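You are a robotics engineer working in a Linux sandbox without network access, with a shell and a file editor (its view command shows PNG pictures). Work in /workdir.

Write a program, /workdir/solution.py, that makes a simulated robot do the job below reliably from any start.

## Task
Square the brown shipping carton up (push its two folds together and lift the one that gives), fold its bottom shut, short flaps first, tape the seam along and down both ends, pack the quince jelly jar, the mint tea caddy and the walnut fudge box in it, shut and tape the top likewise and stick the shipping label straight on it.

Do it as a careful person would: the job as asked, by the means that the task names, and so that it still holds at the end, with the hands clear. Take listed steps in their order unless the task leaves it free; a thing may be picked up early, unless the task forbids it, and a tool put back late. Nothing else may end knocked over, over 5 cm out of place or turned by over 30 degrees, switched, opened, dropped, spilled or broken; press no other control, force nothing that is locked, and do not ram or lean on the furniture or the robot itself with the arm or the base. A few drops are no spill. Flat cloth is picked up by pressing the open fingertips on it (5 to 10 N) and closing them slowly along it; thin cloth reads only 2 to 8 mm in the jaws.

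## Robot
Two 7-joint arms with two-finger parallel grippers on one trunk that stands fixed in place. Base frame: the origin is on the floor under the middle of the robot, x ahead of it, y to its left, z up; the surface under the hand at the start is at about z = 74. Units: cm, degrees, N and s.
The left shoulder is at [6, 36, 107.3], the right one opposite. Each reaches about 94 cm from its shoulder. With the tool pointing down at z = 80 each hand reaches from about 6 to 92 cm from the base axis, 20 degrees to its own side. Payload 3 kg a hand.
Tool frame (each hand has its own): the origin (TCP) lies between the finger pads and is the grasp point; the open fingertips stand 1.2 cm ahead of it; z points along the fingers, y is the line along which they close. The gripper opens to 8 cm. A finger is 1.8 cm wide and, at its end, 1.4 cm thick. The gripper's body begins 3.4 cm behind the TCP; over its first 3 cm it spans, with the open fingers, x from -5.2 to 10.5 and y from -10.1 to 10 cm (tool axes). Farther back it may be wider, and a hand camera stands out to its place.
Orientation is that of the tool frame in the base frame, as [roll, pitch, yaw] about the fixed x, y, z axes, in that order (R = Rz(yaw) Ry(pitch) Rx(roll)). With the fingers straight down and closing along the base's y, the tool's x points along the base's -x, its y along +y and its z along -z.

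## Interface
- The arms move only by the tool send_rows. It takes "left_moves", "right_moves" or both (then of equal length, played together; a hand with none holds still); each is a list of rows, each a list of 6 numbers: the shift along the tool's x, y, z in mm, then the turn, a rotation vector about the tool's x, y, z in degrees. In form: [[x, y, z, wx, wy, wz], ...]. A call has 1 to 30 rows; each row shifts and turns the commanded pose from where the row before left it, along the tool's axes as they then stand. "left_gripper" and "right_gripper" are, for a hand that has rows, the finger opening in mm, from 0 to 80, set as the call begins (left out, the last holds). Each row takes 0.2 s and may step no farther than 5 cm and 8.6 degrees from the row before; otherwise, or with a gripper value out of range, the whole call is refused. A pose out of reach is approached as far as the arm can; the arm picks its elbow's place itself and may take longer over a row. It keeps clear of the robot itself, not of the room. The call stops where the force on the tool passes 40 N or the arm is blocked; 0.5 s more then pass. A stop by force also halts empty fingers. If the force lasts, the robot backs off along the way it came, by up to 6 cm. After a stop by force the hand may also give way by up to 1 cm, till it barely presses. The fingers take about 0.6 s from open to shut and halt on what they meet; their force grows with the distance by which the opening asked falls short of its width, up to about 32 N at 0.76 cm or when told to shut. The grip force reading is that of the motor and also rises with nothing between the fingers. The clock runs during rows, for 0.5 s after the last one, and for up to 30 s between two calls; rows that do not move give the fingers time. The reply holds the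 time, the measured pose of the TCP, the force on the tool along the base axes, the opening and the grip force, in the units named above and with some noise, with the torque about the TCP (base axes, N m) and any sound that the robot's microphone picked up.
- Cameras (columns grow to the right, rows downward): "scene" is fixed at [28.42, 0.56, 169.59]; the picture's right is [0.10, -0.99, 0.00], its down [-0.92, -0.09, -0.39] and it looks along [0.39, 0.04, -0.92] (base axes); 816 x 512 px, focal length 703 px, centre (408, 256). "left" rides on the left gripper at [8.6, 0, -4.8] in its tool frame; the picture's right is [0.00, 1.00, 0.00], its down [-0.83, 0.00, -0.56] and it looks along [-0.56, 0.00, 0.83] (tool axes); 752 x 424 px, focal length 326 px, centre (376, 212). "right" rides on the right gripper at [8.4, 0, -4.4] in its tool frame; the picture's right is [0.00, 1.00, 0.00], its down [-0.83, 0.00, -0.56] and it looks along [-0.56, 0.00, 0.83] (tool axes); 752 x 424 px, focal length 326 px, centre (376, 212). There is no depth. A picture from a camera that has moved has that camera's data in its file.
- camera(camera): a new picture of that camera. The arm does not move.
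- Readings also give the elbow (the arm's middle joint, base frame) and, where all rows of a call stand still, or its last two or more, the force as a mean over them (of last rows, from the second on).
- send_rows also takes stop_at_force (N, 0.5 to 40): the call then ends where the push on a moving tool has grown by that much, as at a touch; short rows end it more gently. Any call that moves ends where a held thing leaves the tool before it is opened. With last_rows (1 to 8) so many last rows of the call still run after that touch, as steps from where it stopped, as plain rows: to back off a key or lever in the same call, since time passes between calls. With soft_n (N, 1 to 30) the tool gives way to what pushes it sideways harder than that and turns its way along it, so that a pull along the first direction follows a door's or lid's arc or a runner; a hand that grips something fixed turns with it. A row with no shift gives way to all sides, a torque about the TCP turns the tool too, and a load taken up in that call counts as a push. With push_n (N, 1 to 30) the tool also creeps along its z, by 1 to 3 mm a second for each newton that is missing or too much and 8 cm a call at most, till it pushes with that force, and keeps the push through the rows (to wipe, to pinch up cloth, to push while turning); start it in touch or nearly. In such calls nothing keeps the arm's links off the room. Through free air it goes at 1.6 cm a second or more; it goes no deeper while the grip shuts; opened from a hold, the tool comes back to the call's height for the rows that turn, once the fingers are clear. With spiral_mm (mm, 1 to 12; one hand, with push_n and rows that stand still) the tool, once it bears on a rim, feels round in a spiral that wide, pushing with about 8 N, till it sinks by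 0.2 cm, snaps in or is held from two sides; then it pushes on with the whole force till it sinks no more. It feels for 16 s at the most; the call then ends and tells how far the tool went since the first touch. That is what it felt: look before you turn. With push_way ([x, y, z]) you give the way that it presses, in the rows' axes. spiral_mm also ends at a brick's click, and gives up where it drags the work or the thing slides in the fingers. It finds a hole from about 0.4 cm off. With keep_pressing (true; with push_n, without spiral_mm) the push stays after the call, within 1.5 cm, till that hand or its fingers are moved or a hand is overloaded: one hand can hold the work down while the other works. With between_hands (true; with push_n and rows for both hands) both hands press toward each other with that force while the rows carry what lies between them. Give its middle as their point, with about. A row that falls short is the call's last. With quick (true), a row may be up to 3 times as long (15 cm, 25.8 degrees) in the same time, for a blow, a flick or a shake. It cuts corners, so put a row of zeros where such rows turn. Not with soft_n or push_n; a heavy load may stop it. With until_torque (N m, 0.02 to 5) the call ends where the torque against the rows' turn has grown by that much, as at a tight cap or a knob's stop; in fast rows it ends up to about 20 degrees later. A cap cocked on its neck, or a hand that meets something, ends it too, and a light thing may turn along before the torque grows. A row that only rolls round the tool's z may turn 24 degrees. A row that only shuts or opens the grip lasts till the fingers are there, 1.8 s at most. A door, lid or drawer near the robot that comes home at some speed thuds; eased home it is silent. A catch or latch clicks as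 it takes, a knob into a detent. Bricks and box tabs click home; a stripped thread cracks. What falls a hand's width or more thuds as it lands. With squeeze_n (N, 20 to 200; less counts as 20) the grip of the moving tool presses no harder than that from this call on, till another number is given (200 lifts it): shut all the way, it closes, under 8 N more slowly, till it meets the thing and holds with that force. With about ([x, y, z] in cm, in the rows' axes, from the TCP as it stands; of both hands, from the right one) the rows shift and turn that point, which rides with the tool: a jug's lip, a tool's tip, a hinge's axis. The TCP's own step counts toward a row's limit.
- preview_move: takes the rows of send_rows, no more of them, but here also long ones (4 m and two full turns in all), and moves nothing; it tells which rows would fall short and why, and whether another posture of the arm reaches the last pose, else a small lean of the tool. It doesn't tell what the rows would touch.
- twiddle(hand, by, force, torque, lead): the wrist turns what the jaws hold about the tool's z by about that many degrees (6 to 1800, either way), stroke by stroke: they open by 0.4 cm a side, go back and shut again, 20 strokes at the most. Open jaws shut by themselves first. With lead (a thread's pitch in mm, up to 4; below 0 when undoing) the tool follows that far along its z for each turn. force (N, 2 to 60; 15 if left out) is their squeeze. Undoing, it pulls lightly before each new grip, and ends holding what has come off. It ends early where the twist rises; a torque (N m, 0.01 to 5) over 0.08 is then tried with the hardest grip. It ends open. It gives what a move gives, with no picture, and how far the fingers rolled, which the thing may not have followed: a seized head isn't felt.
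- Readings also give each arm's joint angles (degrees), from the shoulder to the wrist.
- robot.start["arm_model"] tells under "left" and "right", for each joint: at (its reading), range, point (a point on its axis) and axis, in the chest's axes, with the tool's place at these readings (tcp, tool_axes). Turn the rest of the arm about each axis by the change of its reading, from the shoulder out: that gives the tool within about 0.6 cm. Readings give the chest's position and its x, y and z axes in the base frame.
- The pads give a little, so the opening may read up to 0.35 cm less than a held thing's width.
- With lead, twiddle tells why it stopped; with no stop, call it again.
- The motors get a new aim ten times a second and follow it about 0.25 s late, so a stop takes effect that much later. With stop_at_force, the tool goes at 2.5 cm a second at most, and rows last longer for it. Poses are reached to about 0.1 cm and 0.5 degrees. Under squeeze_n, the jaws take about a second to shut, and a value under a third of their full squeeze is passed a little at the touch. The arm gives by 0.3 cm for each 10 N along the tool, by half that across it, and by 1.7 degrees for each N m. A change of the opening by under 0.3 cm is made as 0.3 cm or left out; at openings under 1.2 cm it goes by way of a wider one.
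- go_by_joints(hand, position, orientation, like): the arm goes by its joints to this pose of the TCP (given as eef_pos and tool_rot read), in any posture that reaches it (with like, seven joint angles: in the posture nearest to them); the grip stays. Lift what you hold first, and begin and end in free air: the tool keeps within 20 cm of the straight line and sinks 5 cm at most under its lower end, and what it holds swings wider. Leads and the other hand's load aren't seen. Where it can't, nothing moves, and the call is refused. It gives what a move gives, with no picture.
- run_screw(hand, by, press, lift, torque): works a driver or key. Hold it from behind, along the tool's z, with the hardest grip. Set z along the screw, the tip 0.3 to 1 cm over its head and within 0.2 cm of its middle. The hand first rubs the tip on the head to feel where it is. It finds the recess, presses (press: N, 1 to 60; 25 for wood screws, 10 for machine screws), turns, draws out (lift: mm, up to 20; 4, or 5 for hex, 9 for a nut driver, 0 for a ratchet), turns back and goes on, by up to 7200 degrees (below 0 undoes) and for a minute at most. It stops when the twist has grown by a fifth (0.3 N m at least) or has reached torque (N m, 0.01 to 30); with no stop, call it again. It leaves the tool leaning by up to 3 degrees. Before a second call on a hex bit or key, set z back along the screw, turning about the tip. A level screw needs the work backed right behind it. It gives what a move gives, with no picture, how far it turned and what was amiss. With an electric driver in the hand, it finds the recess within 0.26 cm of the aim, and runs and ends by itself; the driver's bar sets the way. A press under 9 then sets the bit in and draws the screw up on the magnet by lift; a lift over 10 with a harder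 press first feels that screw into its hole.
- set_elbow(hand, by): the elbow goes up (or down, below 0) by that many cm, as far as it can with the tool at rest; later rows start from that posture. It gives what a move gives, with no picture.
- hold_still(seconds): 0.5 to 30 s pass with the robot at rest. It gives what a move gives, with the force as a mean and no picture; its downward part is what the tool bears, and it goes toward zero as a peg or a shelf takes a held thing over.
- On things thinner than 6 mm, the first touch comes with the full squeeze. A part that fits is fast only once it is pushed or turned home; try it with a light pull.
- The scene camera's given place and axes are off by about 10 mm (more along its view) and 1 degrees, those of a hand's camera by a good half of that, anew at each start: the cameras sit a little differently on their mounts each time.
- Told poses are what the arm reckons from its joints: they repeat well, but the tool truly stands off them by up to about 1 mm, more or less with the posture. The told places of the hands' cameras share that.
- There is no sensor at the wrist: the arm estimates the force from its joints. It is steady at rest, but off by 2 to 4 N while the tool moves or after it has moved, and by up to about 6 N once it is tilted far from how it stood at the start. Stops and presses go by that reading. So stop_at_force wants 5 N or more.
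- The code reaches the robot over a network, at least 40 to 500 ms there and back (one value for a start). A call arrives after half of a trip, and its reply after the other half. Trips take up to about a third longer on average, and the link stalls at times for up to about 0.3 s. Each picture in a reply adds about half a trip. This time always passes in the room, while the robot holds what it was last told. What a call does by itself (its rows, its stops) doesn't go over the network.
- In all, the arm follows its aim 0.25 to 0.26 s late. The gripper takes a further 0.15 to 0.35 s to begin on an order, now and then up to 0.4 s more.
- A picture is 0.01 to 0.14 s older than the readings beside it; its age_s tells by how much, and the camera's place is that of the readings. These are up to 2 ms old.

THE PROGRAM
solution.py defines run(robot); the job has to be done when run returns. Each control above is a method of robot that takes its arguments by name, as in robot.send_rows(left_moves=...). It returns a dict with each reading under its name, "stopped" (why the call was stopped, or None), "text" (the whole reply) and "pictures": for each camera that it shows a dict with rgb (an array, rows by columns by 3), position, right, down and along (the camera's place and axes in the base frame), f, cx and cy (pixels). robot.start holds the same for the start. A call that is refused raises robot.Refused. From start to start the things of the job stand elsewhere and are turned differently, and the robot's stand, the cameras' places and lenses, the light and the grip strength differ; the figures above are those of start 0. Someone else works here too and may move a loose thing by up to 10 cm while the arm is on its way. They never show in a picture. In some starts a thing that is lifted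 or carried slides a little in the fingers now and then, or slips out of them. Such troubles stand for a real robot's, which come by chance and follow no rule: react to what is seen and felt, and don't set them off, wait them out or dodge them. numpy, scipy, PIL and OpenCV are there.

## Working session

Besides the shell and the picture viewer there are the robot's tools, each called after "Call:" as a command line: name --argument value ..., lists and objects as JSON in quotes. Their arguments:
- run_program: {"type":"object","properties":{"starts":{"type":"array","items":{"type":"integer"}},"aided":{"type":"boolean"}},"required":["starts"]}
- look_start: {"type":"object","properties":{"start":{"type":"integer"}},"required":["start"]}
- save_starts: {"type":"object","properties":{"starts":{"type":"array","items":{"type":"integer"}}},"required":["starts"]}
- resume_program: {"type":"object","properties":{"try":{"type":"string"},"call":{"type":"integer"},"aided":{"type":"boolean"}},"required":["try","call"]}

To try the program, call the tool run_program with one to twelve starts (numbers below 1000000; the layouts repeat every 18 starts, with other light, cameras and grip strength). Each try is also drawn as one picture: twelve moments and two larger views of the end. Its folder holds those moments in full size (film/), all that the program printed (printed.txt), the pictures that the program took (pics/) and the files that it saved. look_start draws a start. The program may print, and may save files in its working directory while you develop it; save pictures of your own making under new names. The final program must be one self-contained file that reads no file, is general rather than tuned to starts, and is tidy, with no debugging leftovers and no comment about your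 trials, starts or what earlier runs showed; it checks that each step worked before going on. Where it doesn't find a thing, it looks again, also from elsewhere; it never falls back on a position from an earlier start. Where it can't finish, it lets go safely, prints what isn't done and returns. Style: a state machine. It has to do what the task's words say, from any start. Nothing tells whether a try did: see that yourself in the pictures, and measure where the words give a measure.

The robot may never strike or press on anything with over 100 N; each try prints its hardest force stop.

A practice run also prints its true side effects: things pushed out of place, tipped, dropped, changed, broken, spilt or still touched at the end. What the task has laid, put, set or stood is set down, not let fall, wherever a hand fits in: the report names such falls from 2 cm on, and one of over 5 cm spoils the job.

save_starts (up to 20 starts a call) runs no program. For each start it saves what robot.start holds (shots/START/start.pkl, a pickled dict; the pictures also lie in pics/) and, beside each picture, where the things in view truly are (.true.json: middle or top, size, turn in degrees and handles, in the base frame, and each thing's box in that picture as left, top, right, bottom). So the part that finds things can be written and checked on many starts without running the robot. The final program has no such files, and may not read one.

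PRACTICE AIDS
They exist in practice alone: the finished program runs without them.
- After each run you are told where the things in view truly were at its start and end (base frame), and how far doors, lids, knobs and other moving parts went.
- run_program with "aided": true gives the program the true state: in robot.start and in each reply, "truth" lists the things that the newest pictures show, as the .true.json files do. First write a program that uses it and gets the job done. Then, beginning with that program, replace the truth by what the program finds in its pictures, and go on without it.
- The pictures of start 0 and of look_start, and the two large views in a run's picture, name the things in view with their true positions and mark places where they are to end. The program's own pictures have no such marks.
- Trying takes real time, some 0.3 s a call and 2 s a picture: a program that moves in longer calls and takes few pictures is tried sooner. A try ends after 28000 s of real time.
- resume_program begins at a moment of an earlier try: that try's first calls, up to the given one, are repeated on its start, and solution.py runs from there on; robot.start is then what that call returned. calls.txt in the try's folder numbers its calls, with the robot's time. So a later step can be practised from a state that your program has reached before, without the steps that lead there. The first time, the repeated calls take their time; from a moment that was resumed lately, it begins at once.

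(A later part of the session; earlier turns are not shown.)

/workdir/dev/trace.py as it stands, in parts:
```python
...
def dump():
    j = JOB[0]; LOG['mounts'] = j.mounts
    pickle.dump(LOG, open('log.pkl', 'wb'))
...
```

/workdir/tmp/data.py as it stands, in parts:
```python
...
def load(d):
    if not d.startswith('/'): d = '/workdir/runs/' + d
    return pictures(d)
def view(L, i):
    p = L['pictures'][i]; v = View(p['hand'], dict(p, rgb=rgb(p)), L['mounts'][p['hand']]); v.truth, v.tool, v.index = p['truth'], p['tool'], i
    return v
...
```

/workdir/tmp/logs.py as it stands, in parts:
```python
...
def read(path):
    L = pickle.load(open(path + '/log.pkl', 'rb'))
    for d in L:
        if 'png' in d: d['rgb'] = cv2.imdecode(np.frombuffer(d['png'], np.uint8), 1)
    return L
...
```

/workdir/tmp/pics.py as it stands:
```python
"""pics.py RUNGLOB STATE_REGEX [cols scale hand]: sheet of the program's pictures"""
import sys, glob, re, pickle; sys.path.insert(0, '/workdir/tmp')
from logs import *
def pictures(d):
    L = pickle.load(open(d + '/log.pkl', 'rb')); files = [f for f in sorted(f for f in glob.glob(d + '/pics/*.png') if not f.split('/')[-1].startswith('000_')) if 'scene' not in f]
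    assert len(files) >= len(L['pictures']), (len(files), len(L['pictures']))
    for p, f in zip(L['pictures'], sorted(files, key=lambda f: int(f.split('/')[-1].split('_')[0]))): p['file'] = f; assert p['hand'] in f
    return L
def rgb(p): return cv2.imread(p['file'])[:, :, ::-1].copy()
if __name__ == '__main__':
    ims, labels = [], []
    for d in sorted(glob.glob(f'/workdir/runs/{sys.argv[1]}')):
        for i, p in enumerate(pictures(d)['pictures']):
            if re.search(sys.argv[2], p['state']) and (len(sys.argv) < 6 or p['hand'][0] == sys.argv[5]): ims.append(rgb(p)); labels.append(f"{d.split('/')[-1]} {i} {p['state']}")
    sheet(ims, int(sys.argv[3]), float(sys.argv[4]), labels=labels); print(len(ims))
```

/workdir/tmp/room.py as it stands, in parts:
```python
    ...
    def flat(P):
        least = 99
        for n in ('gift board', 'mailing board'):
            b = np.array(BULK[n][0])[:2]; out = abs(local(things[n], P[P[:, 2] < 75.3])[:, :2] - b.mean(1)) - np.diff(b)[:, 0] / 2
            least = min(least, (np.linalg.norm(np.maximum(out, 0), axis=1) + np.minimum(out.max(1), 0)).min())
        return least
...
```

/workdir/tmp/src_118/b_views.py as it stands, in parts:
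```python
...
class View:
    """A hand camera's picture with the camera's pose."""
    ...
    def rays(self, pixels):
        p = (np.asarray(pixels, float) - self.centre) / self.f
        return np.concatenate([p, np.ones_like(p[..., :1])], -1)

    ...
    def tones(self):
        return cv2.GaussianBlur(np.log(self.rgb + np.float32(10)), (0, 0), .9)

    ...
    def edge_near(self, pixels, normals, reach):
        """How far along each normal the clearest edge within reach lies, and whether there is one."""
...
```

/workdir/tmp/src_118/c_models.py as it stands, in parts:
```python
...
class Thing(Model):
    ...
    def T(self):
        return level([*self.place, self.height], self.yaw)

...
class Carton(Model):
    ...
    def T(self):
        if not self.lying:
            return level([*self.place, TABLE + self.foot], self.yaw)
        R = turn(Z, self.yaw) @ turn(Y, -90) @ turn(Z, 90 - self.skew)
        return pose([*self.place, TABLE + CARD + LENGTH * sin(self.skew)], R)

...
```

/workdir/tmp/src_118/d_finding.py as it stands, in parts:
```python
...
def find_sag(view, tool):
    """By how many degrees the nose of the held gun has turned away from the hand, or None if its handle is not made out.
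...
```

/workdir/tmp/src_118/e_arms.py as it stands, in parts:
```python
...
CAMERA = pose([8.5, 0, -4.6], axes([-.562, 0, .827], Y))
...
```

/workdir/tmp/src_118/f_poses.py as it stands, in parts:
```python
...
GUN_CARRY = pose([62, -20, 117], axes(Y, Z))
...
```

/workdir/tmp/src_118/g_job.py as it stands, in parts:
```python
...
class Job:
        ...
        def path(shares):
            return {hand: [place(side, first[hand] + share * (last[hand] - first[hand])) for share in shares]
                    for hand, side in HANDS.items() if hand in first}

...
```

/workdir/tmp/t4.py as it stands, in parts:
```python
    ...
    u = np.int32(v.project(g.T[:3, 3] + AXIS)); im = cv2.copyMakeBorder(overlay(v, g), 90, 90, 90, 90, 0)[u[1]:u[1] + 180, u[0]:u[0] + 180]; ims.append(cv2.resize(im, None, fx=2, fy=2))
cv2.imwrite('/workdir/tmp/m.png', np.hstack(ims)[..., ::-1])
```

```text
truly, parts that move: brown shipping carton right bottom flap turns from 90 (shut) to 0 (open) degrees: -0 at the start, -0 to 156.8 on the way, 89.8 at the end; brown shipping carton back bottom flap turns from 90 (shut) to 0 (open) degrees: 0 at the start, -1.5 to 90.4 on the way, 90 at the end; brown shipping carton back wall turns from 90 (shut) to 0 (open) degrees: 178 at the start, 45 to 178 on the way, 91.5 at the end; brown shipping carton left bottom flap turns from 90 (shut) to 0 (open) degrees: 0 at the start, -0.1 to 147.5 on the way, 89.7 at the end; brown shipping carton front bottom flap turns from 90 (shut) to 0 (open) degrees: 0 at the start, -1.9 to 90.4 on the way, 90 at the end; brown shipping carton left wall turns from 90 (shut) to 0 (open) degrees: 2 at the start, 2 to 135 on the way, 88.5 at the end; brown shipping carton left top flap turns from 90 (shut) to 0 (open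) degrees: 0 at the start, -3.5 to 150.8 on the way, 91.2 at the end; brown shipping carton front top flap turns from 90 (shut) to 0 (open) degrees: 0 at the start, -118.9 to 90.3 on the way, 90.3 at the end
The carton is packed, taped and labelled.

start 108: the program ran to its end; ended at 1252 s after 399 calls; force stops 0; side effects: none; picture: runs/118_start108/film.png
truly, at the start (base frame, cm): brown shipping carton middle [64.2, 11.5, 74.2], turned -90.0 degrees; quince jelly jar middle [81.8, 33.3, 78.7], turned 83.0 degrees; brown shipping carton inside top [59.7, 11.5, 81.8], turned -90.0 degrees; mint tea caddy middle [72.4, 34.5, 78.9], turned 83.0 degrees; walnut fudge box middle [62.9, 35.7, 77.2], turned 83.0 degrees; shipping label middle [70.7, -21.8, 82.7], turned -86.0 degrees; brown shipping carton back bottom flap middle [55.3, -3.5, 75.1], turned to 0.0 degrees (shut 90.0, open 0.0); brown shipping carton back wall middle [64.2, -3.5, 75.1], turned to 178.0 degrees (shut 90.0, open 0.0); brown shipping carton front bottom flap middle [55.3, 11.5, 74.2], turned to 0.0 degrees (shut 90.0, open 0.0); brown shipping carton left bottom flap middle [55.7, 15.0, 74.8], turned to 0.0 degrees (shut 90.0, open 0.0); brown shipping carton back top flap middle [73.1, -3.5, 75.1], turned to 0.0 degrees (shut 90.0, open 0.0); label feeder middle [73.3, -21.6, 78.9], turned -86.0 degrees; brown shipping carton left wall middle [64.2, 15.0, 74.8], turned to 2.0 degrees (shut 90.0, open 0.0); mailing board middle [64.3, -29.5, 74.6], turned -86.0 degrees; red tape gun middle [63.2, -34.8, 78.1], turned 4.0 degrees; brown shipping carton front top flap middle [73.1, 11.5, 74.2], turned to 0.0 degrees (shut 90.0, open 0.0)
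truly, at the end (base frame, cm): brown shipping carton middle [59.5, -3.5, 79.2], turned -180.0 degrees; shipping label middle [59.6, 0.4, 84.5], turned -89.0 degrees; red tape gun middle [62.6, -35.0, 78.1], turned 3.0 degrees; brown shipping carton back top flap middle [59.1, 8.0, 84.3], turned to 90.3 degrees (shut 90.0, open 0.0); mailing board middle [64.4, -29.4, 74.6], turned -86.0 degrees; brown shipping carton back wall middle [59.1, 11.9, 79.2], turned to 91.4 degrees (shut 90.0, open 0.0); brown shipping carton right top flap middle [51.9, 4.2, 83.9], turned to 90.0 degrees (shut 90.0, open 0.0); label feeder middle [73.4, -21.5, 78.9], turned -86.0 degrees; gift board middle [72.4, 34.5, 74.6], turned 83.0 degrees; brown shipping carton left top flap middle [66.7, 4.1, 83.8], turned to 91.2 degrees (shut 90.0, open 0.0); brown shipping carton front top flap middle [59.5, 0.3, 84.3], turned to 90.3 degrees (shut 90.0, open 0.0)
truly, parts that move: brown shipping carton back bottom flap turns from 90 (shut) to 0 (open) degrees: 0 at the start, -1.4 to 90.4 on the way, 90 at the end; brown shipping carton back wall turns from 90 (shut) to 0 (open) degrees: 178 at the start, 45 to 178 on the way, 91.4 at the end; brown shipping carton front bottom flap turns from 90 (shut) to 0 (open) degrees: 0 at the start, -2 to 90.3 on the way, 90 at the end; brown shipping carton left bottom flap turns from 90 (shut) to 0 (open) degrees: 0 at the start, 0 to 150.6 on the way, 89.7 at the end; brown shipping carton back top flap turns from 90 (shut) to 0 (open) degrees: 0 at the start, -121.7 to 90.3 on the way, 90.3 at the end; brown shipping carton left wall turns from 90 (shut) to 0 (open) degrees: 2 at the start, 2 to 135 on the way, 88.6 at the end; brown shipping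 carton front top flap turns from 90 (shut) to 0 (open) degrees: 0 at the start, -120.8 to 90.3 on the way, 90.3 at the end; brown shipping carton right bottom flap turns from 90 (shut) to 0 (open) degrees: -0 at the start, -0 to 152 on the way, 89.7 at the end
The carton is packed, taped and labelled.

start 109: the program ran to its end; ended at 1036 s after 380 calls; force stops 0; side effects: none; picture: runs/118_start109/film.png
truly, at the start (base frame, cm): brown shipping carton middle [69.2, 1.5, 74.2], turned -90.0 degrees; quince jelly jar middle [58.8, 23.1, 78.7], turned -93.0 degrees; brown shipping carton inside top [64.7, 1.5, 81.8], turned -90.0 degrees; mint tea caddy middle [68.3, 22.7, 78.9], turned -93.0 degrees; walnut fudge box middle [77.8, 22.2, 77.2], turned -93.0 degrees; shipping label middle [79.1, -33.8, 82.7], turned -95.0 degrees; brown shipping carton right bottom flap middle [60.7, -17.0, 74.4], turned to -0.0 degrees (shut 90.0, open 0.0); brown shipping carton back bottom flap middle [60.3, -13.5, 75.1], turned to 0.0 degrees (shut 90.0, open 0.0); brown shipping carton back wall middle [69.2, -13.5, 75.1], turned to 178.0 degrees (shut 90.0, open 0.0); gift board middle [68.3, 22.7, 74.6], turned -93.0 degrees; brown shipping carton left bottom flap middle [60.7, 5.0, 74.8], turned to 0.0 degrees (shut 90.0, open 0.0); brown shipping carton back top flap middle [78.1, -13.5, 75.1], turned to 0.0 degrees (shut 90.0, open 0.0); label feeder middle [81.7, -34.0, 78.9], turned -95.0 degrees; brown shipping carton front bottom flap middle [60.3, 1.5, 74.2], turned to 0.0 degrees (shut 90.0, open 0.0); mailing board middle [71.5, -40.3, 74.6], turned -95.0 degrees; red tape gun middle [69.6, -45.3, 78.1], turned -5.0 degrees
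truly, at the end (base frame, cm): brown shipping carton middle [63.1, -13.2, 79.2], turned 174.0 degrees; shipping label middle [63.7, -9.2, 84.5], turned -95.0 degrees; brown shipping carton front top flap middle [63.5, -9.4, 84.3], turned to 90.3 degrees (shut 90.0, open 0.0); brown shipping carton right top flap middle [56.4, -4.8, 83.9], turned to 90.0 degrees (shut 90.0, open 0.0); red tape gun middle [68.5, -45.9, 78.1], turned -5.0 degrees; gift board middle [68.3, 22.7, 74.6], turned -93.0 degrees; mailing board middle [71.6, -40.3, 74.6], turned -95.0 degrees; brown shipping carton left top flap middle [71.0, -6.4, 83.8], turned to 91.3 degrees (shut 90.0, open 0.0); brown shipping carton back top flap middle [63.9, -1.7, 84.3], turned to 90.3 degrees (shut 90.0, open 0.0); brown shipping carton right wall middle [52.6, -4.5, 79.2], turned to 88.6 degrees (shut 90.0, open 0.0)
truly, parts that move: brown shipping carton right bottom flap turns from 90 (shut) to 0 (open) degrees: -0 at the start, -0 to 156.2 on the way, 89.7 at the end; brown shipping carton back bottom flap turns from 90 (shut) to 0 (open) degrees: 0 at the start, -1.4 to 90.3 on the way, 90 at the end; brown shipping carton back wall turns from 90 (shut) to 0 (open) degrees: 178 at the start, 45 to 178 on the way, 91.4 at the end; brown shipping carton left bottom flap turns from 90 (shut) to 0 (open) degrees: 0 at the start, -1.5 to 147.8 on the way, 89.7 at the end; brown shipping carton back top flap turns from 90 (shut) to 0 (open) degrees: 0 at the start, -121.6 to 90.3 on the way, 90.3 at the end; brown shipping carton front bottom flap turns from 90 (shut) to 0 (open) degrees: 0 at the start, -2.2 to 90.3 on the way, 90 at the end; brown shipping carton right wall turns from 90 (shut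) to 0 (open) degrees: 2 at the start, 2 to 135 on the way, 88.6 at the end; brown shipping carton left wall turns from 90 (shut) to 0 (open) degrees: 2 at the start, 2 to 135 on the way, 88.6 at the end
The carton is packed, taped and labelled.

start 110: the program ran to its end; ended at 1285 s after 450 calls; force stops 0; side effects: none; picture: runs/118_start110/film.png
truly, at the start (base frame, cm): brown shipping carton middle [69.2, 1.5, 74.2], turned -90.0 degrees; quince jelly jar middle [80.8, 21.1, 78.7], turned 69.0 degrees; brown shipping carton inside top [64.7, 1.5, 81.8], turned -90.0 degrees; mint tea caddy middle [71.9, 24.6, 78.9], turned 69.0 degrees; walnut fudge box middle [63.1, 28.0, 77.2], turned 69.0 degrees; shipping label middle [79.1, -34.9, 82.7], turned -98.0 degrees; brown shipping carton back bottom flap middle [60.3, -13.5, 75.1], turned to 0.0 degrees (shut 90.0, open 0.0); brown shipping carton back wall middle [69.2, -13.5, 75.1], turned to 178.0 degrees (shut 90.0, open 0.0); brown shipping carton front bottom flap middle [60.3, 1.5, 74.2], turned to 0.0 degrees (shut 90.0, open 0.0); brown shipping carton back top flap middle [78.1, -13.5, 75.1], turned to 0.0 degrees (shut 90.0, open 0.0); brown shipping carton left bottom flap middle [60.7, 5.0, 74.8], turned to 0.0 degrees (shut 90.0, open 0.0); brown shipping carton left wall middle [69.2, 5.0, 74.8], turned to 2.0 degrees (shut 90.0, open 0.0); gift board middle [71.9, 24.6, 74.6], turned 69.0 degrees; brown shipping carton front top flap middle [78.1, 1.5, 74.2], turned to 0.0 degrees (shut 90.0, open 0.0); label feeder middle [81.7, -35.3, 78.9], turned -98.0 degrees; brown shipping carton left top flap middle [77.7, 5.0, 74.8], turned to 0.0 degrees (shut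 90.0, open 0.0)
truly, at the end (base frame, cm): brown shipping carton middle [64.1, -13.4, 79.2], turned 174.0 degrees; shipping label middle [64.4, -9.6, 84.5], turned -96.0 degrees; brown shipping carton front top flap middle [64.5, -9.6, 84.3], turned to 90.3 degrees (shut 90.0, open 0.0); red tape gun middle [67.9, -46.0, 78.1], turned -7.0 degrees; brown shipping carton right top flap middle [57.4, -4.9, 83.9], turned to 90.0 degrees (shut 90.0, open 0.0); mailing board middle [71.3, -41.0, 74.6], turned -98.0 degrees; gift board middle [71.9, 24.6, 74.6], turned 69.0 degrees; brown shipping carton right wall middle [53.5, -4.6, 79.2], turned to 88.6 degrees (shut 90.0, open 0.0); brown shipping carton left top flap middle [72.0, -6.6, 83.7], turned to 93.2 degrees (shut 90.0, open 0.0); brown shipping carton back top flap middle [64.9, -1.9, 84.3], turned to 90.3 degrees (shut 90.0, open 0.0)
truly, parts that move: brown shipping carton back bottom flap turns from 90 (shut) to 0 (open) degrees: 0 at the start, -1.4 to 90.4 on the way, 90 at the end; brown shipping carton back wall turns from 90 (shut) to 0 (open) degrees: 178 at the start, 45 to 178 on the way, 91.4 at the end; brown shipping carton front bottom flap turns from 90 (shut) to 0 (open) degrees: 0 at the start, -2.1 to 90.3 on the way, 90 at the end; brown shipping carton back top flap turns from 90 (shut) to 0 (open) degrees: 0 at the start, -119.8 to 90.3 on the way, 90.3 at the end; brown shipping carton left bottom flap turns from 90 (shut) to 0 (open) degrees: 0 at the start, 0 to 146.2 on the way, 89.7 at the end; brown shipping carton left wall turns from 90 (shut) to 0 (open) degrees: 2 at the start, 2 to 135 on the way, 88.6 at the end; brown shipping carton front top flap turns from 90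 (shut) to 0 (open) degrees: 0 at the start, -119.4 to 90.4 on the way, 90.3 at the end; brown shipping carton left top flap turns from 90 (shut) to 0 (open) degrees: 0 at the start, -3.2 to 153.9 on the way, 93.2 at the end
The carton is packed, taped and labelled.

start 111: the program ran to its end; ended at 1086 s after 388 calls; force stops 0; side effects: none; picture: runs/118_start111/film.png
truly, at the start (base frame, cm): brown shipping carton middle [64.2, 6.5, 74.2], turned -90.0 degrees; quince jelly jar middle [54.6, 26.0, 78.7], turned -83.0 degrees; brown shipping carton inside top [59.7, 6.5, 81.8], turned -90.0 degrees; mint tea caddy middle [64.0, 27.2, 78.9], turned -83.0 degrees; walnut fudge box middle [73.5, 28.5, 77.2], turned -83.0 degrees; shipping label middle [73.0, -29.9, 82.7], turned -100.0 degrees; brown shipping carton back wall middle [64.2, -8.5, 75.1], turned to 178.0 degrees (shut 90.0, open 0.0); brown shipping carton back bottom flap middle [55.3, -8.5, 75.1], turned to 0.0 degrees (shut 90.0, open 0.0); brown shipping carton right wall middle [64.2, -12.0, 74.4], turned to 2.0 degrees (shut 90.0, open 0.0); brown shipping carton right bottom flap middle [55.7, -12.0, 74.4], turned to -0.0 degrees (shut 90.0, open 0.0); brown shipping carton back top flap middle [73.1, -8.5, 75.1], turned to 0.0 degrees (shut 90.0, open 0.0); brown shipping carton right top flap middle [72.7, -12.0, 74.4], turned to -0.0 degrees (shut 90.0, open 0.0); gift board middle [64.0, 27.2, 74.6], turned -83.0 degrees; brown shipping carton front bottom flap middle [55.3, 6.5, 74.2], turned to 0.0 degrees (shut 90.0, open 0.0); label feeder middle [75.5, -30.3, 78.9], turned -100.0 degrees; brown shipping carton left wall middle [64.2, 10.0, 74.8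], turned to 2.0 degrees (shut 90.0, open 0.0)
truly, at the end (base frame, cm): brown shipping carton middle [59.8, -8.5, 79.2], turned -180.0 degrees; shipping label middle [59.9, -4.6, 84.5], turned -89.0 degrees; red tape gun middle [61.7, -41.2, 78.1], turned -10.0 degrees; mailing board middle [65.1, -35.8, 74.6], turned -100.0 degrees; gift board middle [64.0, 27.2, 74.6], turned -83.0 degrees; brown shipping carton front top flap middle [59.8, -4.7, 84.3], turned to 90.3 degrees (shut 90.0, open 0.0); label feeder middle [75.7, -30.3, 78.9], turned -100.0 degrees; brown shipping carton back top flap middle [59.5, 3.1, 84.3], turned to 90.3 degrees (shut 90.0, open 0.0); brown shipping carton back wall middle [59.5, 6.9, 79.2], turned to 91.4 degrees (shut 90.0, open 0.0); brown shipping carton right top flap middle [52.3, -0.7, 83.9], turned to 90.0 degrees (shut 90.0, open 0.0)
truly, parts that move: brown shipping carton back wall turns from 90 (shut) to 0 (open) degrees: 178 at the start, 45 to 178 on the way, 91.4 at the end; brown shipping carton back bottom flap turns from 90 (shut) to 0 (open) degrees: 0 at the start, -1.4 to 90.4 on the way, 90 at the end; brown shipping carton right wall turns from 90 (shut) to 0 (open) degrees: 2 at the start, 2 to 135 on the way, 88.6 at the end; brown shipping carton right bottom flap turns from 90 (shut) to 0 (open) degrees: -0 at the start, -0 to 154.2 on the way, 89.7 at the end; brown shipping carton back top flap turns from 90 (shut) to 0 (open) degrees: 0 at the start, -120.3 to 90.3 on the way, 90.3 at the end; brown shipping carton right top flap turns from 90 (shut) to 0 (open) degrees: -0 at the start, -0 to 97.6 on the way, 90 at the end; brown shipping carton front bottom flap turns from 90 (shut) to 0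 (open) degrees: 0 at the start, -2.1 to 90.4 on the way, 90 at the end; brown shipping carton left wall turns from 90 (shut) to 0 (open) degrees: 2 at the start, 2 to 135 on the way, 88.6 at the end
The carton is packed, taped and labelled.

start 112: the program ran to its end; ended at 1288 s after 501 calls; force stops 0; side effects: none; picture: runs/118_start112/film.png
truly, at the start (base frame, cm): brown shipping carton middle [64.2, 11.5, 74.2], turned -90.0 degrees; quince jelly jar middle [54.5, 29.8, 78.7], turned -80.0 degrees; brown shipping carton inside top [59.7, 11.5, 81.8], turned -90.0 degrees; mint tea caddy middle [63.9, 31.3, 78.9], turned -80.0 degrees; walnut fudge box middle [73.2, 32.9, 77.2], turned -80.0 degrees; shipping label middle [73.3, -22.8, 82.7], turned -86.0 degrees; gift board middle [63.9, 31.3, 74.6], turned -80.0 degrees; brown shipping carton back bottom flap middle [55.3, -3.5, 75.1], turned to 0.0 degrees (shut 90.0, open 0.0); brown shipping carton front bottom flap middle [55.3, 11.5, 74.2], turned to 0.0 degrees (shut 90.0, open 0.0); brown shipping carton back wall middle [64.2, -3.5, 75.1], turned to 178.0 degrees (shut 90.0, open 0.0); brown shipping carton left bottom flap middle [55.7, 15.0, 74.8], turned to 0.0 degrees (shut 90.0, open 0.0); brown shipping carton left wall middle [64.2, 15.0, 74.8], turned to 2.0 degrees (shut 90.0, open 0.0)
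truly, at the end (base frame, cm): brown shipping carton middle [60.0, -3.4, 79.2], turned -180.0 degrees; shipping label middle [60.1, 0.6, 84.5], turned -90.0 degrees; red tape gun middle [64.9, -36.5, 78.1], turned 4.0 degrees; brown shipping carton back top flap middle [59.7, 8.1, 84.3], turned to 90.3 degrees (shut 90.0, open 0.0); gift board middle [63.9, 31.3, 74.6], turned -80.0 degrees; brown shipping carton back wall middle [59.7, 11.9, 79.2], turned to 91.4 degrees (shut 90.0, open 0.0); mailing board middle [67.1, -30.4, 74.6], turned -86.0 degrees; brown shipping carton right top flap middle [52.5, 4.3, 83.9], turned to 90.0 degrees (shut 90.0, open 0.0); label feeder middle [76.2, -22.6, 78.9], turned -86.0 degrees; brown shipping carton left top flap middle [67.2, 4.2, 83.8], turned to 91.6 degrees (shut 90.0, open 0.0)
truly, parts that move: brown shipping carton back bottom flap turns from 90 (shut) to 0 (open) degrees: 0 at the start, -1.4 to 90.4 on the way, 90 at the end; brown shipping carton front bottom flap turns from 90 (shut) to 0 (open) degrees: 0 at the start, -2.2 to 90.4 on the way, 90 at the end; brown shipping carton back wall turns from 90 (shut) to 0 (open) degrees: 178 at the start, 45 to 178 on the way, 91.4 at the end; brown shipping carton left bottom flap turns from 90 (shut) to 0 (open) degrees: 0 at the start, -1.5 to 153.5 on the way, 90 at the end; brown shipping carton left wall turns from 90 (shut) to 0 (open) degrees: 2 at the start, 2 to 135 on the way, 88.6 at the end; brown shipping carton right bottom flap turns from 90 (shut) to 0 (open) degrees: -0 at the start, -0 to 154.2 on the way, 89.8 at the end; brown shipping carton right wall turns from 90 (shut) to 0 (open) degrees: 2 at the start, 2 to 135 on the way, 88.6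 at the end; brown shipping carton left top flap turns from 90 (shut) to 0 (open) degrees: 0 at the start, -0.6 to 151.3 on the way, 91.6 at the end
The carton is packed, taped and labelled.
```

View /workdir/runs/118_start101/film.png

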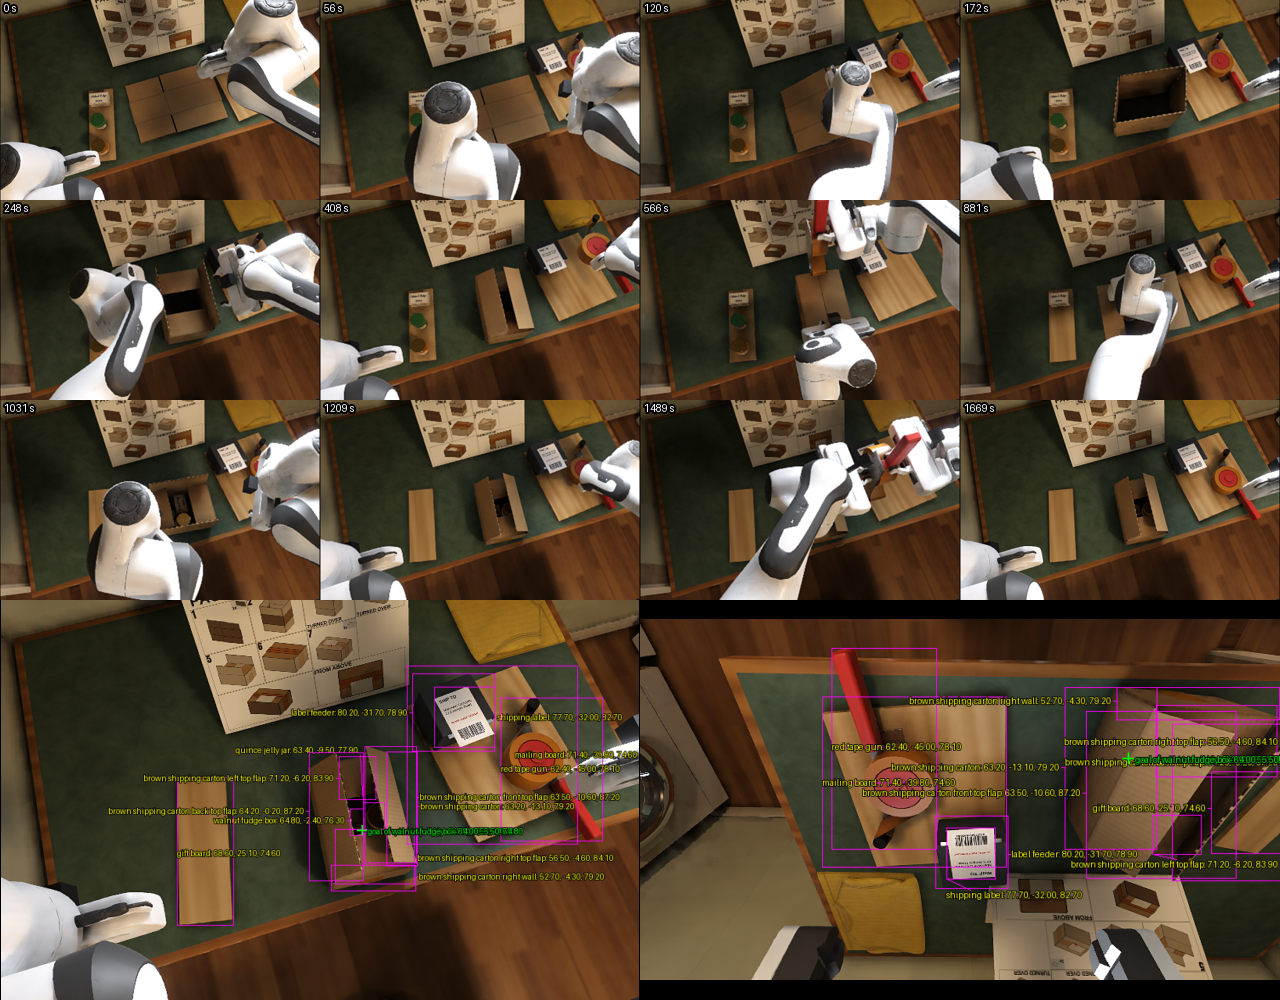

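```bash
cd /workdir; ls runs/118_start101 | head; ls runs/118_start101/pics | wc -l; ls runs/118_start101/pics | grep png | tr '\n' ' ' | cut -c1-2500; echo; sed -n 1,3p runs/118_start101/calls.txt; cat tmp/data.py; cat runs/118_start101/pics/$(ls runs/118_start101/pics | grep json | sed -n 20p)
```

```text
calls.txt
film
film.png
pics
printed.txt
solution.py
240
000_left.png 000_right.png 000_scene.png 004_left.png 005_right.png 007_left.png 008_right.png 011_left.png 012_right.png 014_left.png 015_right.png 018_left.png 019_right.png 031_left.png 032_right.png 065_left.png 066_right.png 083_left.png 084_right.png 096_left.png 097_right.png 108_left.png 109_right.png 120_left.png 121_right.png 125_right.png 133_right.png 139_right.png 144_right.png 150_right.png 167_left.png 168_right.png 170_left.png 171_right.png 174_right.png 182_right.png 188_right.png 193_right.png 199_right.png 215_left.png 216_right.png 218_left.png 219_right.png 223_right.png 230_right.png 232_left.png 276_left.png 277_right.png 289_left.png 290_right.png 304_left.png 305_right.png 315_left.png 316_right.png 326_left.png 327_right.png 329_left.png 335_right.png 344_left.png 346_left.png 352_right.png 361_left.png 363_left.png 369_right.png 378_left.png 387_left.png 388_right.png 390_left.png 391_right.png 401_left.png 402_right.png 411_left.png 412_right.png 423_left.png 424_right.png 439_left.png 440_right.png 443_right.png 450_right.png 456_right.png 461_right.png 466_right.png 483_left.png 484_right.png 486_left.png 487_right.png 490_right.png 497_right.png 502_right.png 508_right.png 513_right.png 528_left.png 529_right.png 531_left.png 532_right.png 536_right.png 543_right.png 548_right.png 553_right.png 558_right.png 574_left.png 575_right.png 577_left.png 578_right.png 581_right.png 588_right.png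 594_right.png 599_right.png 604_right.png 619_left.png 620_right.png 622_left.png 623_right.png 626_right.png 634_right.png 639_right.png 644_right.png 649_right.png 665_left.png 666_right.png 

1 2.7 s send_rows
2 5.0 s send_rows
3 5.3 s camera
import sys, time, glob, os; sys.path.insert(0, '/workdir/tmp')
from pics import *
for f in sorted(glob.glob('/workdir/src/[a-f]*.py')): exec(compile(open(f).read(), f, 'exec'))
exec(open('/workdir/dev/truth.py').read())
RUNS = sorted(glob.glob('/workdir/runs/067_start*') + glob.glob('/workdir/runs/069_start*'))
def load(d):
    if not d.startswith('/'): d = '/workdir/runs/' + d
    return pictures(d)
def view(L, i):
    p = L['pictures'][i]; v = View(p['hand'], dict(p, rgb=rgb(p)), L['mounts'][p['hand']]); v.truth, v.tool, v.index = p['truth'], p['tool'], i
    return v
def carton_of(d):
    if d is None: return None
    c = Carton([0, 0], 0, True); vars(c).update(copy.deepcopy(d)); return c
def overlay(v, model, colour=(0, 255, 255), im=None):
    im = np.uint8(255 * (v.rgb / 255) ** .7) if im is None else im
    F = model.frames(); parts, pts, tan = model.edges(F, v.T[:3, 3])
    for u in np.int32(np.round(v.project(in_base(F, parts, pts)))):
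        if 0 <= u[0] < 752 and 0 <= u[1] < 424: im[u[1], u[0]] = colour
    return im
def edge_image(v):
    im = np.uint8(255 * (v.rgb / 255) ** .7); im[v.gaps.min(0) == 0] = (255, 255, 255); return im
{"position": [50.34, 15.6, 119.82], "right": [0.8717, 0.4901, -0.0001], "down": [0.3809, -0.6775, 0.6292], "along": [0.3083, -0.5485, -0.7773], "f": 325.9, "cx": 376.0, "cy": 212.0, "age_s": 0.041}
```

```bash
cd /workdir; export OMP_NUM_THREADS=1; cat > tmp/sag1.py <<'E'
import sys, json, glob
for f in sorted(glob.glob('/workdir/src/[a-f]*.py')): exec(compile(open(f).read(), f, 'exec'))
from PIL import Image
def pic(path):
    p = json.load(open(path[:-4] + '.json')); p['rgb'] = np.array(Image.open(path).convert('RGB')); return View('right', p)
if __name__ == '__main__':
    d = '/workdir/runs/118_start101/pics/'; ims = []
    for n in (133, 139, 144, 150, 182, 188, 193, 199, 230, 450, 456, 461, 466, 497, 502, 508, 513, 543, 548, 553, 558, 588, 594, 599, 604, 634, 639, 644, 649):
        v = pic(d + '%d_right.png' % n); s = find_sag(v, GUN_CARRY); print(n, s and round(s, 1), end='; ')
        if n in (133, 139, 150, 230, 450, 456):
            im = v.rgb.copy(); cv2.putText(im, '%d %s' % (n, s and round(s, 1)), (10, 30), 0, 1, (255, 255, 0), 2); ims.append(im)
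    Image.fromarray(np.vstack([np.hstack(ims[i:i + 2]) for i in (0, 2, 4)])).save('/workdir/tmp/m.png')
E
python3 tmp/sag1.py
```

```text
133 None; 139 None; 144 None; 150 None; 182 None; 188 None; 193 None; 199 None; 230 -0.3; 450 None; 456 None; 461 None; 466 None; 497 None; 502 None; 508 None; 513 None; 543 None; 548 None; 553 None; 558 None; 588 None; 594 None; 599 None; 604 None; 634 None; 639 None; 644 None; 649 None; 
```

View /workdir/tmp/m.png

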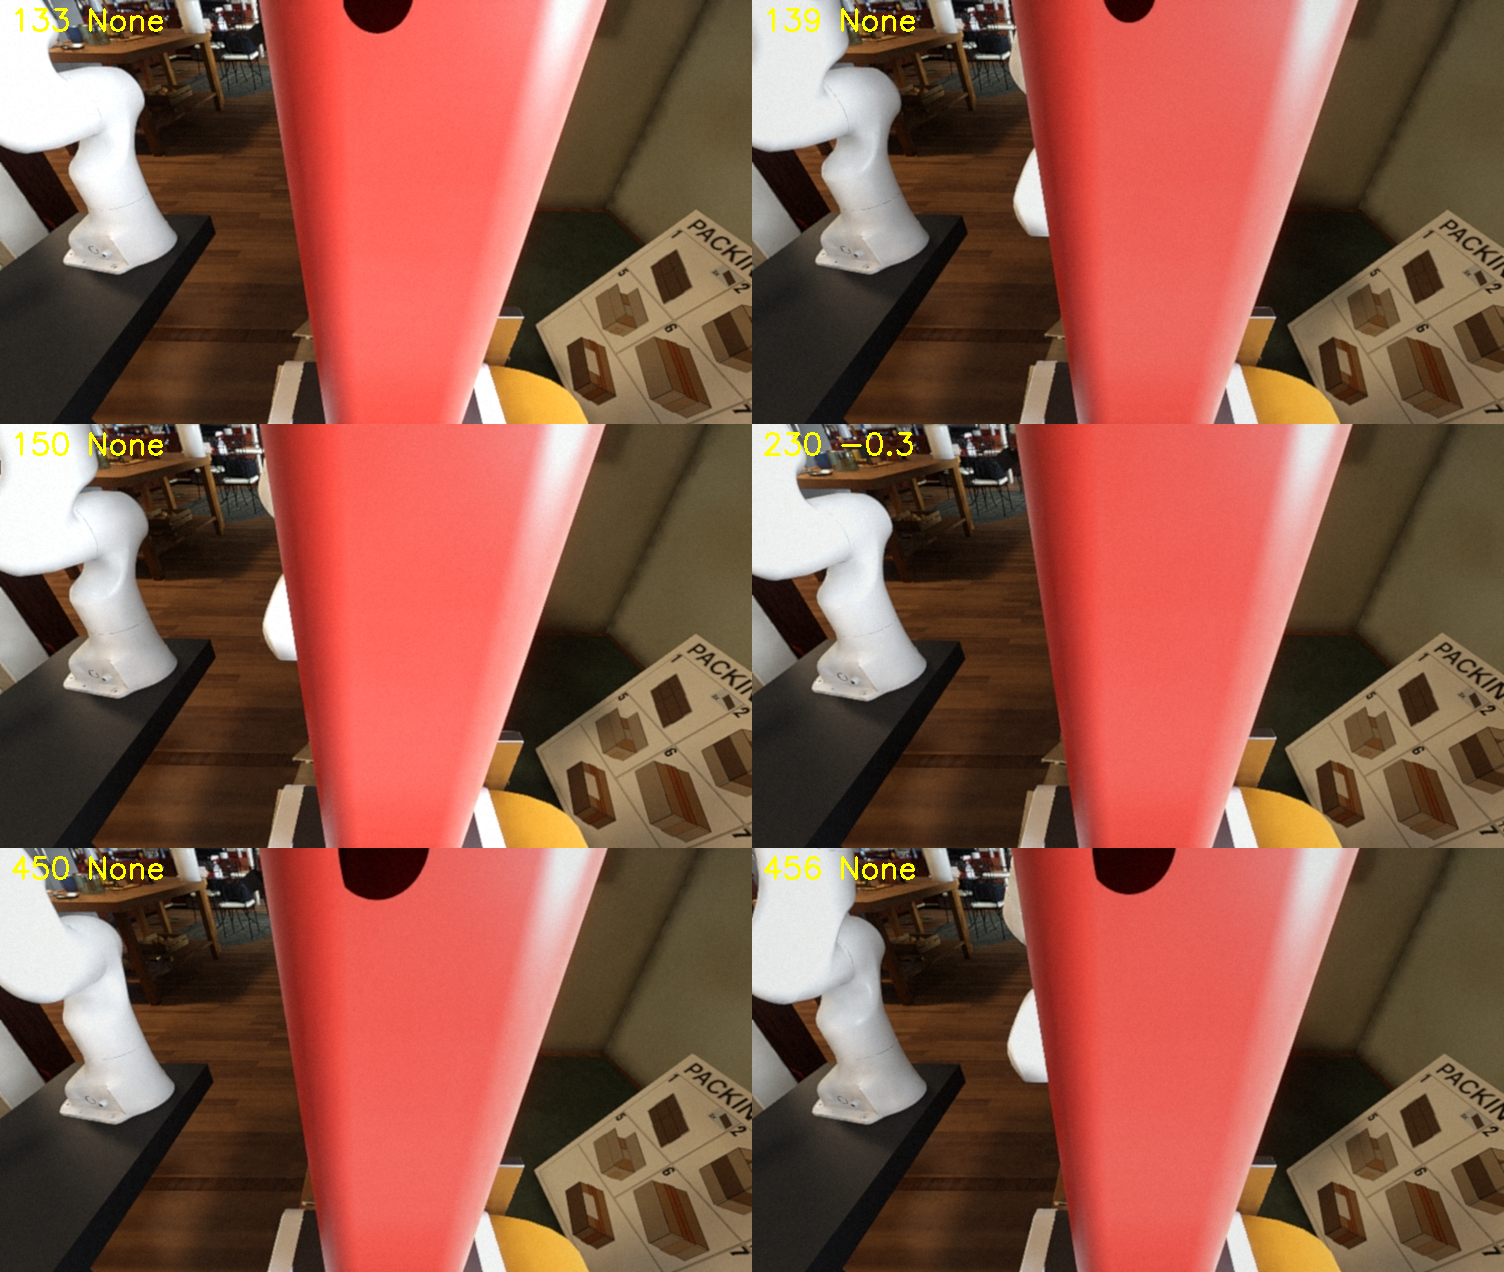

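```bash
cd /workdir; export OMP_NUM_THREADS=1; nproc; cat > tmp/sag2.py <<'E'
exec(open('/workdir/tmp/sag1.py').read().split("if __name__")[0])
import pickle, os
eye = (GUN_CARRY @ CAMERA)[:3, 3]; out = []
for f in sorted(glob.glob('/workdir/runs/*/pics/*_right.json')):
    p = json.load(open(f))
    if 'position' in p and np.linalg.norm(np.subtract(p['position'], eye)) < 2 and p['along'][1] > .7 and os.path.exists(f[:-5] + '.png'): out.append(f[:-5] + '.png')
pickle.dump(out, open('/workdir/tmp/sagpics.pkl', 'wb'))
print(len(out), len({f.split('/')[3].split('start')[1] for f in out}), collections.Counter(f.split('/')[3][:3] for f in out))
E
python3 tmp/sag2.py
```

```text
1
215 73 Counter({'118': 53, '086': 47, '078': 31, '080': 25, '104': 25, '098': 24, '079': 3, '073': 2, '077': 2, '088': 2, '076': 1})
```

```bash
cd /workdir; export OMP_NUM_THREADS=1; cat > tmp/sag3.py <<'E'
exec(open('/workdir/tmp/sag1.py').read().split("if __name__")[0])
import pickle
def sag2(view, tool, mode, debug=None):
    rows, middle = np.arange(10, int(.7 * view.size[1]), 6), int(view.centre[0])
    rise, shares, planes = np.gradient(view.tones[rows], axis=1), np.linspace(0, 1, len(rows)), []
    for side in (1, -1):
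        red, green = side * rise[..., 0], side * rise[..., 1]
        cue = {0: 4 * (red - green), 1: np.maximum(4 * (red - green), red), 2: np.maximum(4 * (red - green), 2 * red)}[mode]
        edges = np.clip(np.minimum(np.linalg.norm(rise, axis=2), cue), 0, .15)
        tops, bottoms = np.meshgrid(middle - side * np.arange(-80, middle), middle - side * np.arange(-50, 200))
        score = sum(line[np.int32(tops + share * (bottoms - tops) + .5)] for line, share in zip(edges, shares)) / len(rows)
        top, bottom = tops.flat[score.argmax()], bottoms.flat[score.argmax()]
        pixels = np.column_stack([top + shares * (bottom - top), rows])
        offsets, met = view.edge_near(pixels, np.tile([1., 0], (len(rows), 1)), 2)
        debug.append((score.max(), met.mean(), top, bottom))
        if met.sum() < 3: return None
        slope, start = np.polyfit(rows[met], (pixels[:, 0] + offsets)[met], 1)
        planes.append(np.cross(*view.rays([(start, 0), (start + slope, 1)])))
    x, _, z = np.cross(*planes) @ view.T[:3, :3].T @ tool[:3, :3]
    return math.degrees(math.atan(-z / x))
R = []
for f in pickle.load(open('/workdir/tmp/sagpics.pkl', 'rb')):
    v = pic(f); tool = v.T @ np.linalg.inv(CAMERA); r = [f]
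    for mode in (0, 1, 2):
        d = []; s = sag2(v, tool, mode, d); r.append((s, d))
    R.append(r)
pickle.dump(R, open('/workdir/tmp/sagres.pkl', 'wb'))
for mode in (0, 1, 2):
    sc = np.array([[min(x[0] for x in r[1 + mode][1]), min(x[1] for x in r[1 + mode][1])] for r in R])
    print(mode, 'score pct', np.percentile(sc[:, 0], [0, 2, 10, 20, 50]).round(3), 'met', np.percentile(sc[:, 1], [0, 2, 10, 20, 50]).round(2))
for r in R:
    s = [x[0] if x[0] is not None else 99 for x in r[1:]]
    if np.ptp(s) > .25 or min(x[0] for x in r[3][1]) < .1: print(r[0][14:], np.round(s, 1), [[round(float(x[0]), 2) for x in m[1]] for m in r[1:]])
E
python3 tmp/sag3.py | cut -c1-170 | head -50
```

```text
0 score pct [0.029 0.047 0.079 0.093 0.14 ] met [0.02 0.08 0.35 0.88 1.  ]
1 score pct [0.037 0.049 0.135 0.141 0.148] met [0.4  0.59 0.96 1.   1.  ]
2 score pct [0.044 0.05  0.136 0.143 0.149] met [0.4  0.56 0.92 0.98 1.  ]
077_start48/pics/137_right.png [-30.6 -30.6 -30.6] [[0.09, 0.04], [0.09, 0.04], [0.09, 0.05]]
078_start54/pics/129_right.png [-48.5 -48.8 -48.8] [[0.1, 0.06], [0.1, 0.07], [0.1, 0.07]]
078_start54/pics/375_right.png [-55.7 -55.7 -55.7] [[0.1, 0.06], [0.1, 0.07], [0.1, 0.07]]
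078_start54/pics/403_right.png [-45.8 -45.8 -49.1] [[0.1, 0.05], [0.1, 0.06], [0.11, 0.07]]
078_start55/pics/128_right.png [-1.3 -1.1 -1.1] [[0.15, 0.15], [0.15, 0.15], [0.15, 0.15]]
078_start57/pics/360_right.png [-0.2  0.2  0.2] [[0.11, 0.15], [0.13, 0.15], [0.13, 0.15]]
078_start58/pics/128_right.png [0.2 0.7 0.7] [[0.13, 0.15], [0.14, 0.15], [0.14, 0.15]]
078_start60/pics/132_right.png [-10.8 -11.1 -11.1] [[0.1, 0.05], [0.1, 0.05], [0.1, 0.05]]
078_start60/pics/368_right.png [-11.3 -11.6 -11.6] [[0.09, 0.05], [0.09, 0.05], [0.09, 0.05]]
078_start60/pics/440_right.png [-11.5 -11.5 -11.6] [[0.1, 0.05], [0.1, 0.05], [0.1, 0.05]]
078_start61/pics/361_right.png [0.2 0.5 0.5] [[0.15, 0.15], [0.15, 0.15], [0.15, 0.15]]
078_start63/pics/130_right.png [-0.8 -1.1 -1.1] [[0.14, 0.15], [0.15, 0.15], [0.15, 0.15]]
078_start64/pics/142_right.png [-0.4  0.6  0.6] [[0.14, 0.15], [0.15, 0.15], [0.15, 0.15]]
078_start64/pics/369_right.png [-0.4  0.4  0.4] [[0.14, 0.15], [0.15, 0.15], [0.15, 0.15]]
079_start60/pics/373_right.png [-11.3 -11.3 -11.3] [[0.09, 0.05], [0.09, 0.05], [0.09, 0.05]]
080_start66/pics/137_right.png [-1.  -0.7 -0.7] [[0.15, 0.15], [0.15, 0.15], [0.15, 0.15]]
080_start67/pics/144_right.png [-1.2 -0.2 -0.2] [[0.14, 0.15], [0.15, 0.15], [0.15, 0.15]]
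080_start67/pics/365_right.png [-1.2 -0.1 -0.1] [[0.13, 0.15], [0.15, 0.15], [0.15, 0.15]]
080_start68/pics/381_right.png [-0.8 -0.5 -0.5] [[0.13, 0.15], [0.15, 0.15], [0.15, 0.15]]
080_start72/pics/132_right.png [-0.8 -1.1 -1.1] [[0.14, 0.15], [0.15, 0.15], [0.15, 0.15]]
080_start72/pics/358_right.png [-1.  -0.6 -0.6] [[0.14, 0.15], [0.15, 0.15], [0.15, 0.15]]
080_start73/pics/129_right.png [-19.1 -12.4 -12.4] [[0.06, 0.08], [0.06, 0.08], [0.06, 0.09]]
080_start73/pics/362_right.png [ -9.8  -9.8 -10.8] [[0.06, 0.08], [0.06, 0.09], [0.06, 0.09]]
080_start74/pics/129_right.png [-47.  -46.2 -46.2] [[0.03, 0.13], [0.04, 0.13], [0.04, 0.13]]
080_start74/pics/361_right.png [-1.   0.3  0.3] [[0.14, 0.14], [0.15, 0.15], [0.15, 0.15]]
086_start1013/pics/128_right.png [-0.8 -0.4 -0.4] [[0.15, 0.15], [0.15, 0.15], [0.15, 0.15]]
086_start1013/pics/129_right.png [-0.8 -0.4 -0.4] [[0.15, 0.15], [0.15, 0.15], [0.15, 0.15]]
086_start1013/pics/352_right.png [-35.6 -35.6 -35.6] [[0.04, 0.12], [0.05, 0.12], [0.06, 0.12]]
098_start77/pics/130_right.png [78.9  0.6  0.6] [[0.13, 0.09], [0.15, 0.15], [0.15, 0.15]]
098_start77/pics/136_right.png [-0.8  0.7  0.6] [[0.13, 0.09], [0.15, 0.13], [0.15, 0.14]]
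098_start78/pics/355_right.png [-2.2 -1.1 -1.1] [[0.13, 0.15], [0.15, 0.15], [0.15, 0.15]]
098_start80/pics/132_right.png [-1.8 -0.1 -0.1] [[0.13, 0.13], [0.14, 0.15], [0.14, 0.15]]
098_start80/pics/374_right.png [-1.5 -0.3 -0.4] [[0.14, 0.14], [0.14, 0.15], [0.15, 0.15]]
098_start81/pics/361_right.png [-0.6 -0.2 -0.3] [[0.15, 0.14], [0.15, 0.15], [0.15, 0.15]]
098_start82/pics/133_right.png [0.8 0.3 0.3] [[0.13, 0.11], [0.15, 0.15], [0.15, 0.15]]
098_start82/pics/368_right.png [-0.4  0.6  0.6] [[0.12, 0.09], [0.14, 0.15], [0.15, 0.15]]
098_start84/pics/137_right.png [-11.1 -11.1 -11.1] [[0.08, 0.06], [0.08, 0.06], [0.09, 0.06]]
098_start85/pics/132_right.png [-1.5 -0.2 -0.2] [[0.14, 0.14], [0.15, 0.14], [0.15, 0.14]]
098_start88/pics/130_right.png [-1.9 -0.2 -0.2] [[0.14, 0.15], [0.14, 0.15], [0.15, 0.15]]
098_start88/pics/353_right.png [-0.6  1.   1. ] [[0.14, 0.15], [0.15, 0.15], [0.15, 0.15]]
104_start90/pics/364_right.png [-0.   0.4  0.4] [[0.14, 0.15], [0.15, 0.15], [0.15, 0.15]]
104_start93/pics/396_right.png [-0.2 -0.5 -0.5] [[0.14, 0.14], [0.14, 0.15], [0.14, 0.15]]
104_start94/pics/158_right.png [-1.3  0.1  0.1] [[0.15, 0.14], [0.15, 0.15], [0.15, 0.15]]
118_start101/pics/133_right.png [ 0.3 -0.3 -0.3] [[0.14, 0.1], [0.15, 0.15], [0.15, 0.15]]
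118_start101/pics/139_right.png [-1.8 -0.4 -0.4] [[0.14, 0.07], [0.15, 0.15], [0.15, 0.15]]
118_start101/pics/144_right.png [-1.7 -0.4 -0.4] [[0.14, 0.07], [0.15, 0.15], [0.15, 0.15]]
118_start101/pics/188_right.png [99.  -0.4 -0.3] [[0.15, 0.08], [0.15, 0.15], [0.15, 0.15]]
```

```bash
cd /workdir; export OMP_NUM_THREADS=1; cat > tmp/sag4.py <<'E'
exec(open('/workdir/tmp/sag1.py').read().split("if __name__")[0])
import pickle
R = pickle.load(open('/workdir/tmp/sagres.pkl', 'rb'))
low = sorted(R, key=lambda r: min(x[0] for x in r[2][1]))
print([(round(float(min(x[0] for x in r[2][1])), 3), round(float(min(x[1] for x in r[2][1])), 2), round(r[2][0], 1)) for r in low[:30]])
good = [r for r in R if min(x[0] for x in r[2][1]) > .11]
print(len(good), np.percentile([r[2][0] for r in good], [0, 2, 10, 50, 90, 98, 100]).round(1), 'met', min(min(x[1] for x in r[2][1]) for r in good))
ims = []
pick = low[:22:2] + sorted(good, key=lambda r: -abs(r[2][0]))[:5]
for r in pick:
    im = pic(r[0]).rgb.copy()
    for sc, met, top, bottom in r[2][1]: cv2.line(im, (int(top), 10), (int(bottom), 292), (0, 255, 255), 2)
    cv2.putText(im, '%s %.1f %.2f' % (r[0][14:].replace('start', '').replace('/pics', '')[:-10], r[2][0], min(x[0] for x in r[2][1])), (10, 400), 0, 1.3, (255, 255, 0), 3); ims.append(cv2.resize(im, (376, 212), interpolation=cv2.INTER_AREA))
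Image.fromarray(np.vstack([np.hstack(ims[i:i + 4]) for i in range(0, 16, 4)])).save('/workdir/tmp/m.png')
E
python3 tmp/sag4.py
```

```text
[(0.037, 0.88, -46.2), (0.044, 0.81, -30.6), (0.047, 0.54, -11.1), (0.048, 0.52, -11.6), (0.049, 0.4, -11.3), (0.049, 0.52, -11.5), (0.051, 0.73, -35.6), (0.06, 0.92, -9.8), (0.062, 0.52, -11.1), (0.062, 0.9, -45.8), (0.062, 0.92, -12.4), (0.064, 0.88, -50.8), (0.065, 0.94, -48.8), (0.067, 0.92, -55.7), (0.126, 1.0, -0.0), (0.127, 1.0, 0.2), (0.132, 1.0, 0.7), (0.132, 0.96, -0.2), (0.133, 1.0, -0.4), (0.133, 0.98, 0.1), (0.134, 0.98, -0.4), (0.135, 0.98, -0.4), (0.135, 1.0, 0.1), (0.135, 1.0, 0.8), (0.136, 1.0, 0.8), (0.136, 0.98, 0.0), (0.136, 1.0, -0.4), (0.137, 0.98, -0.3), (0.137, 1.0, -0.4), (0.138, 1.0, 0.3)]
201 [-2.9 -1.7 -0.9 -0.3  0.5  0.9  3. ] met 0.7916666666666666
```

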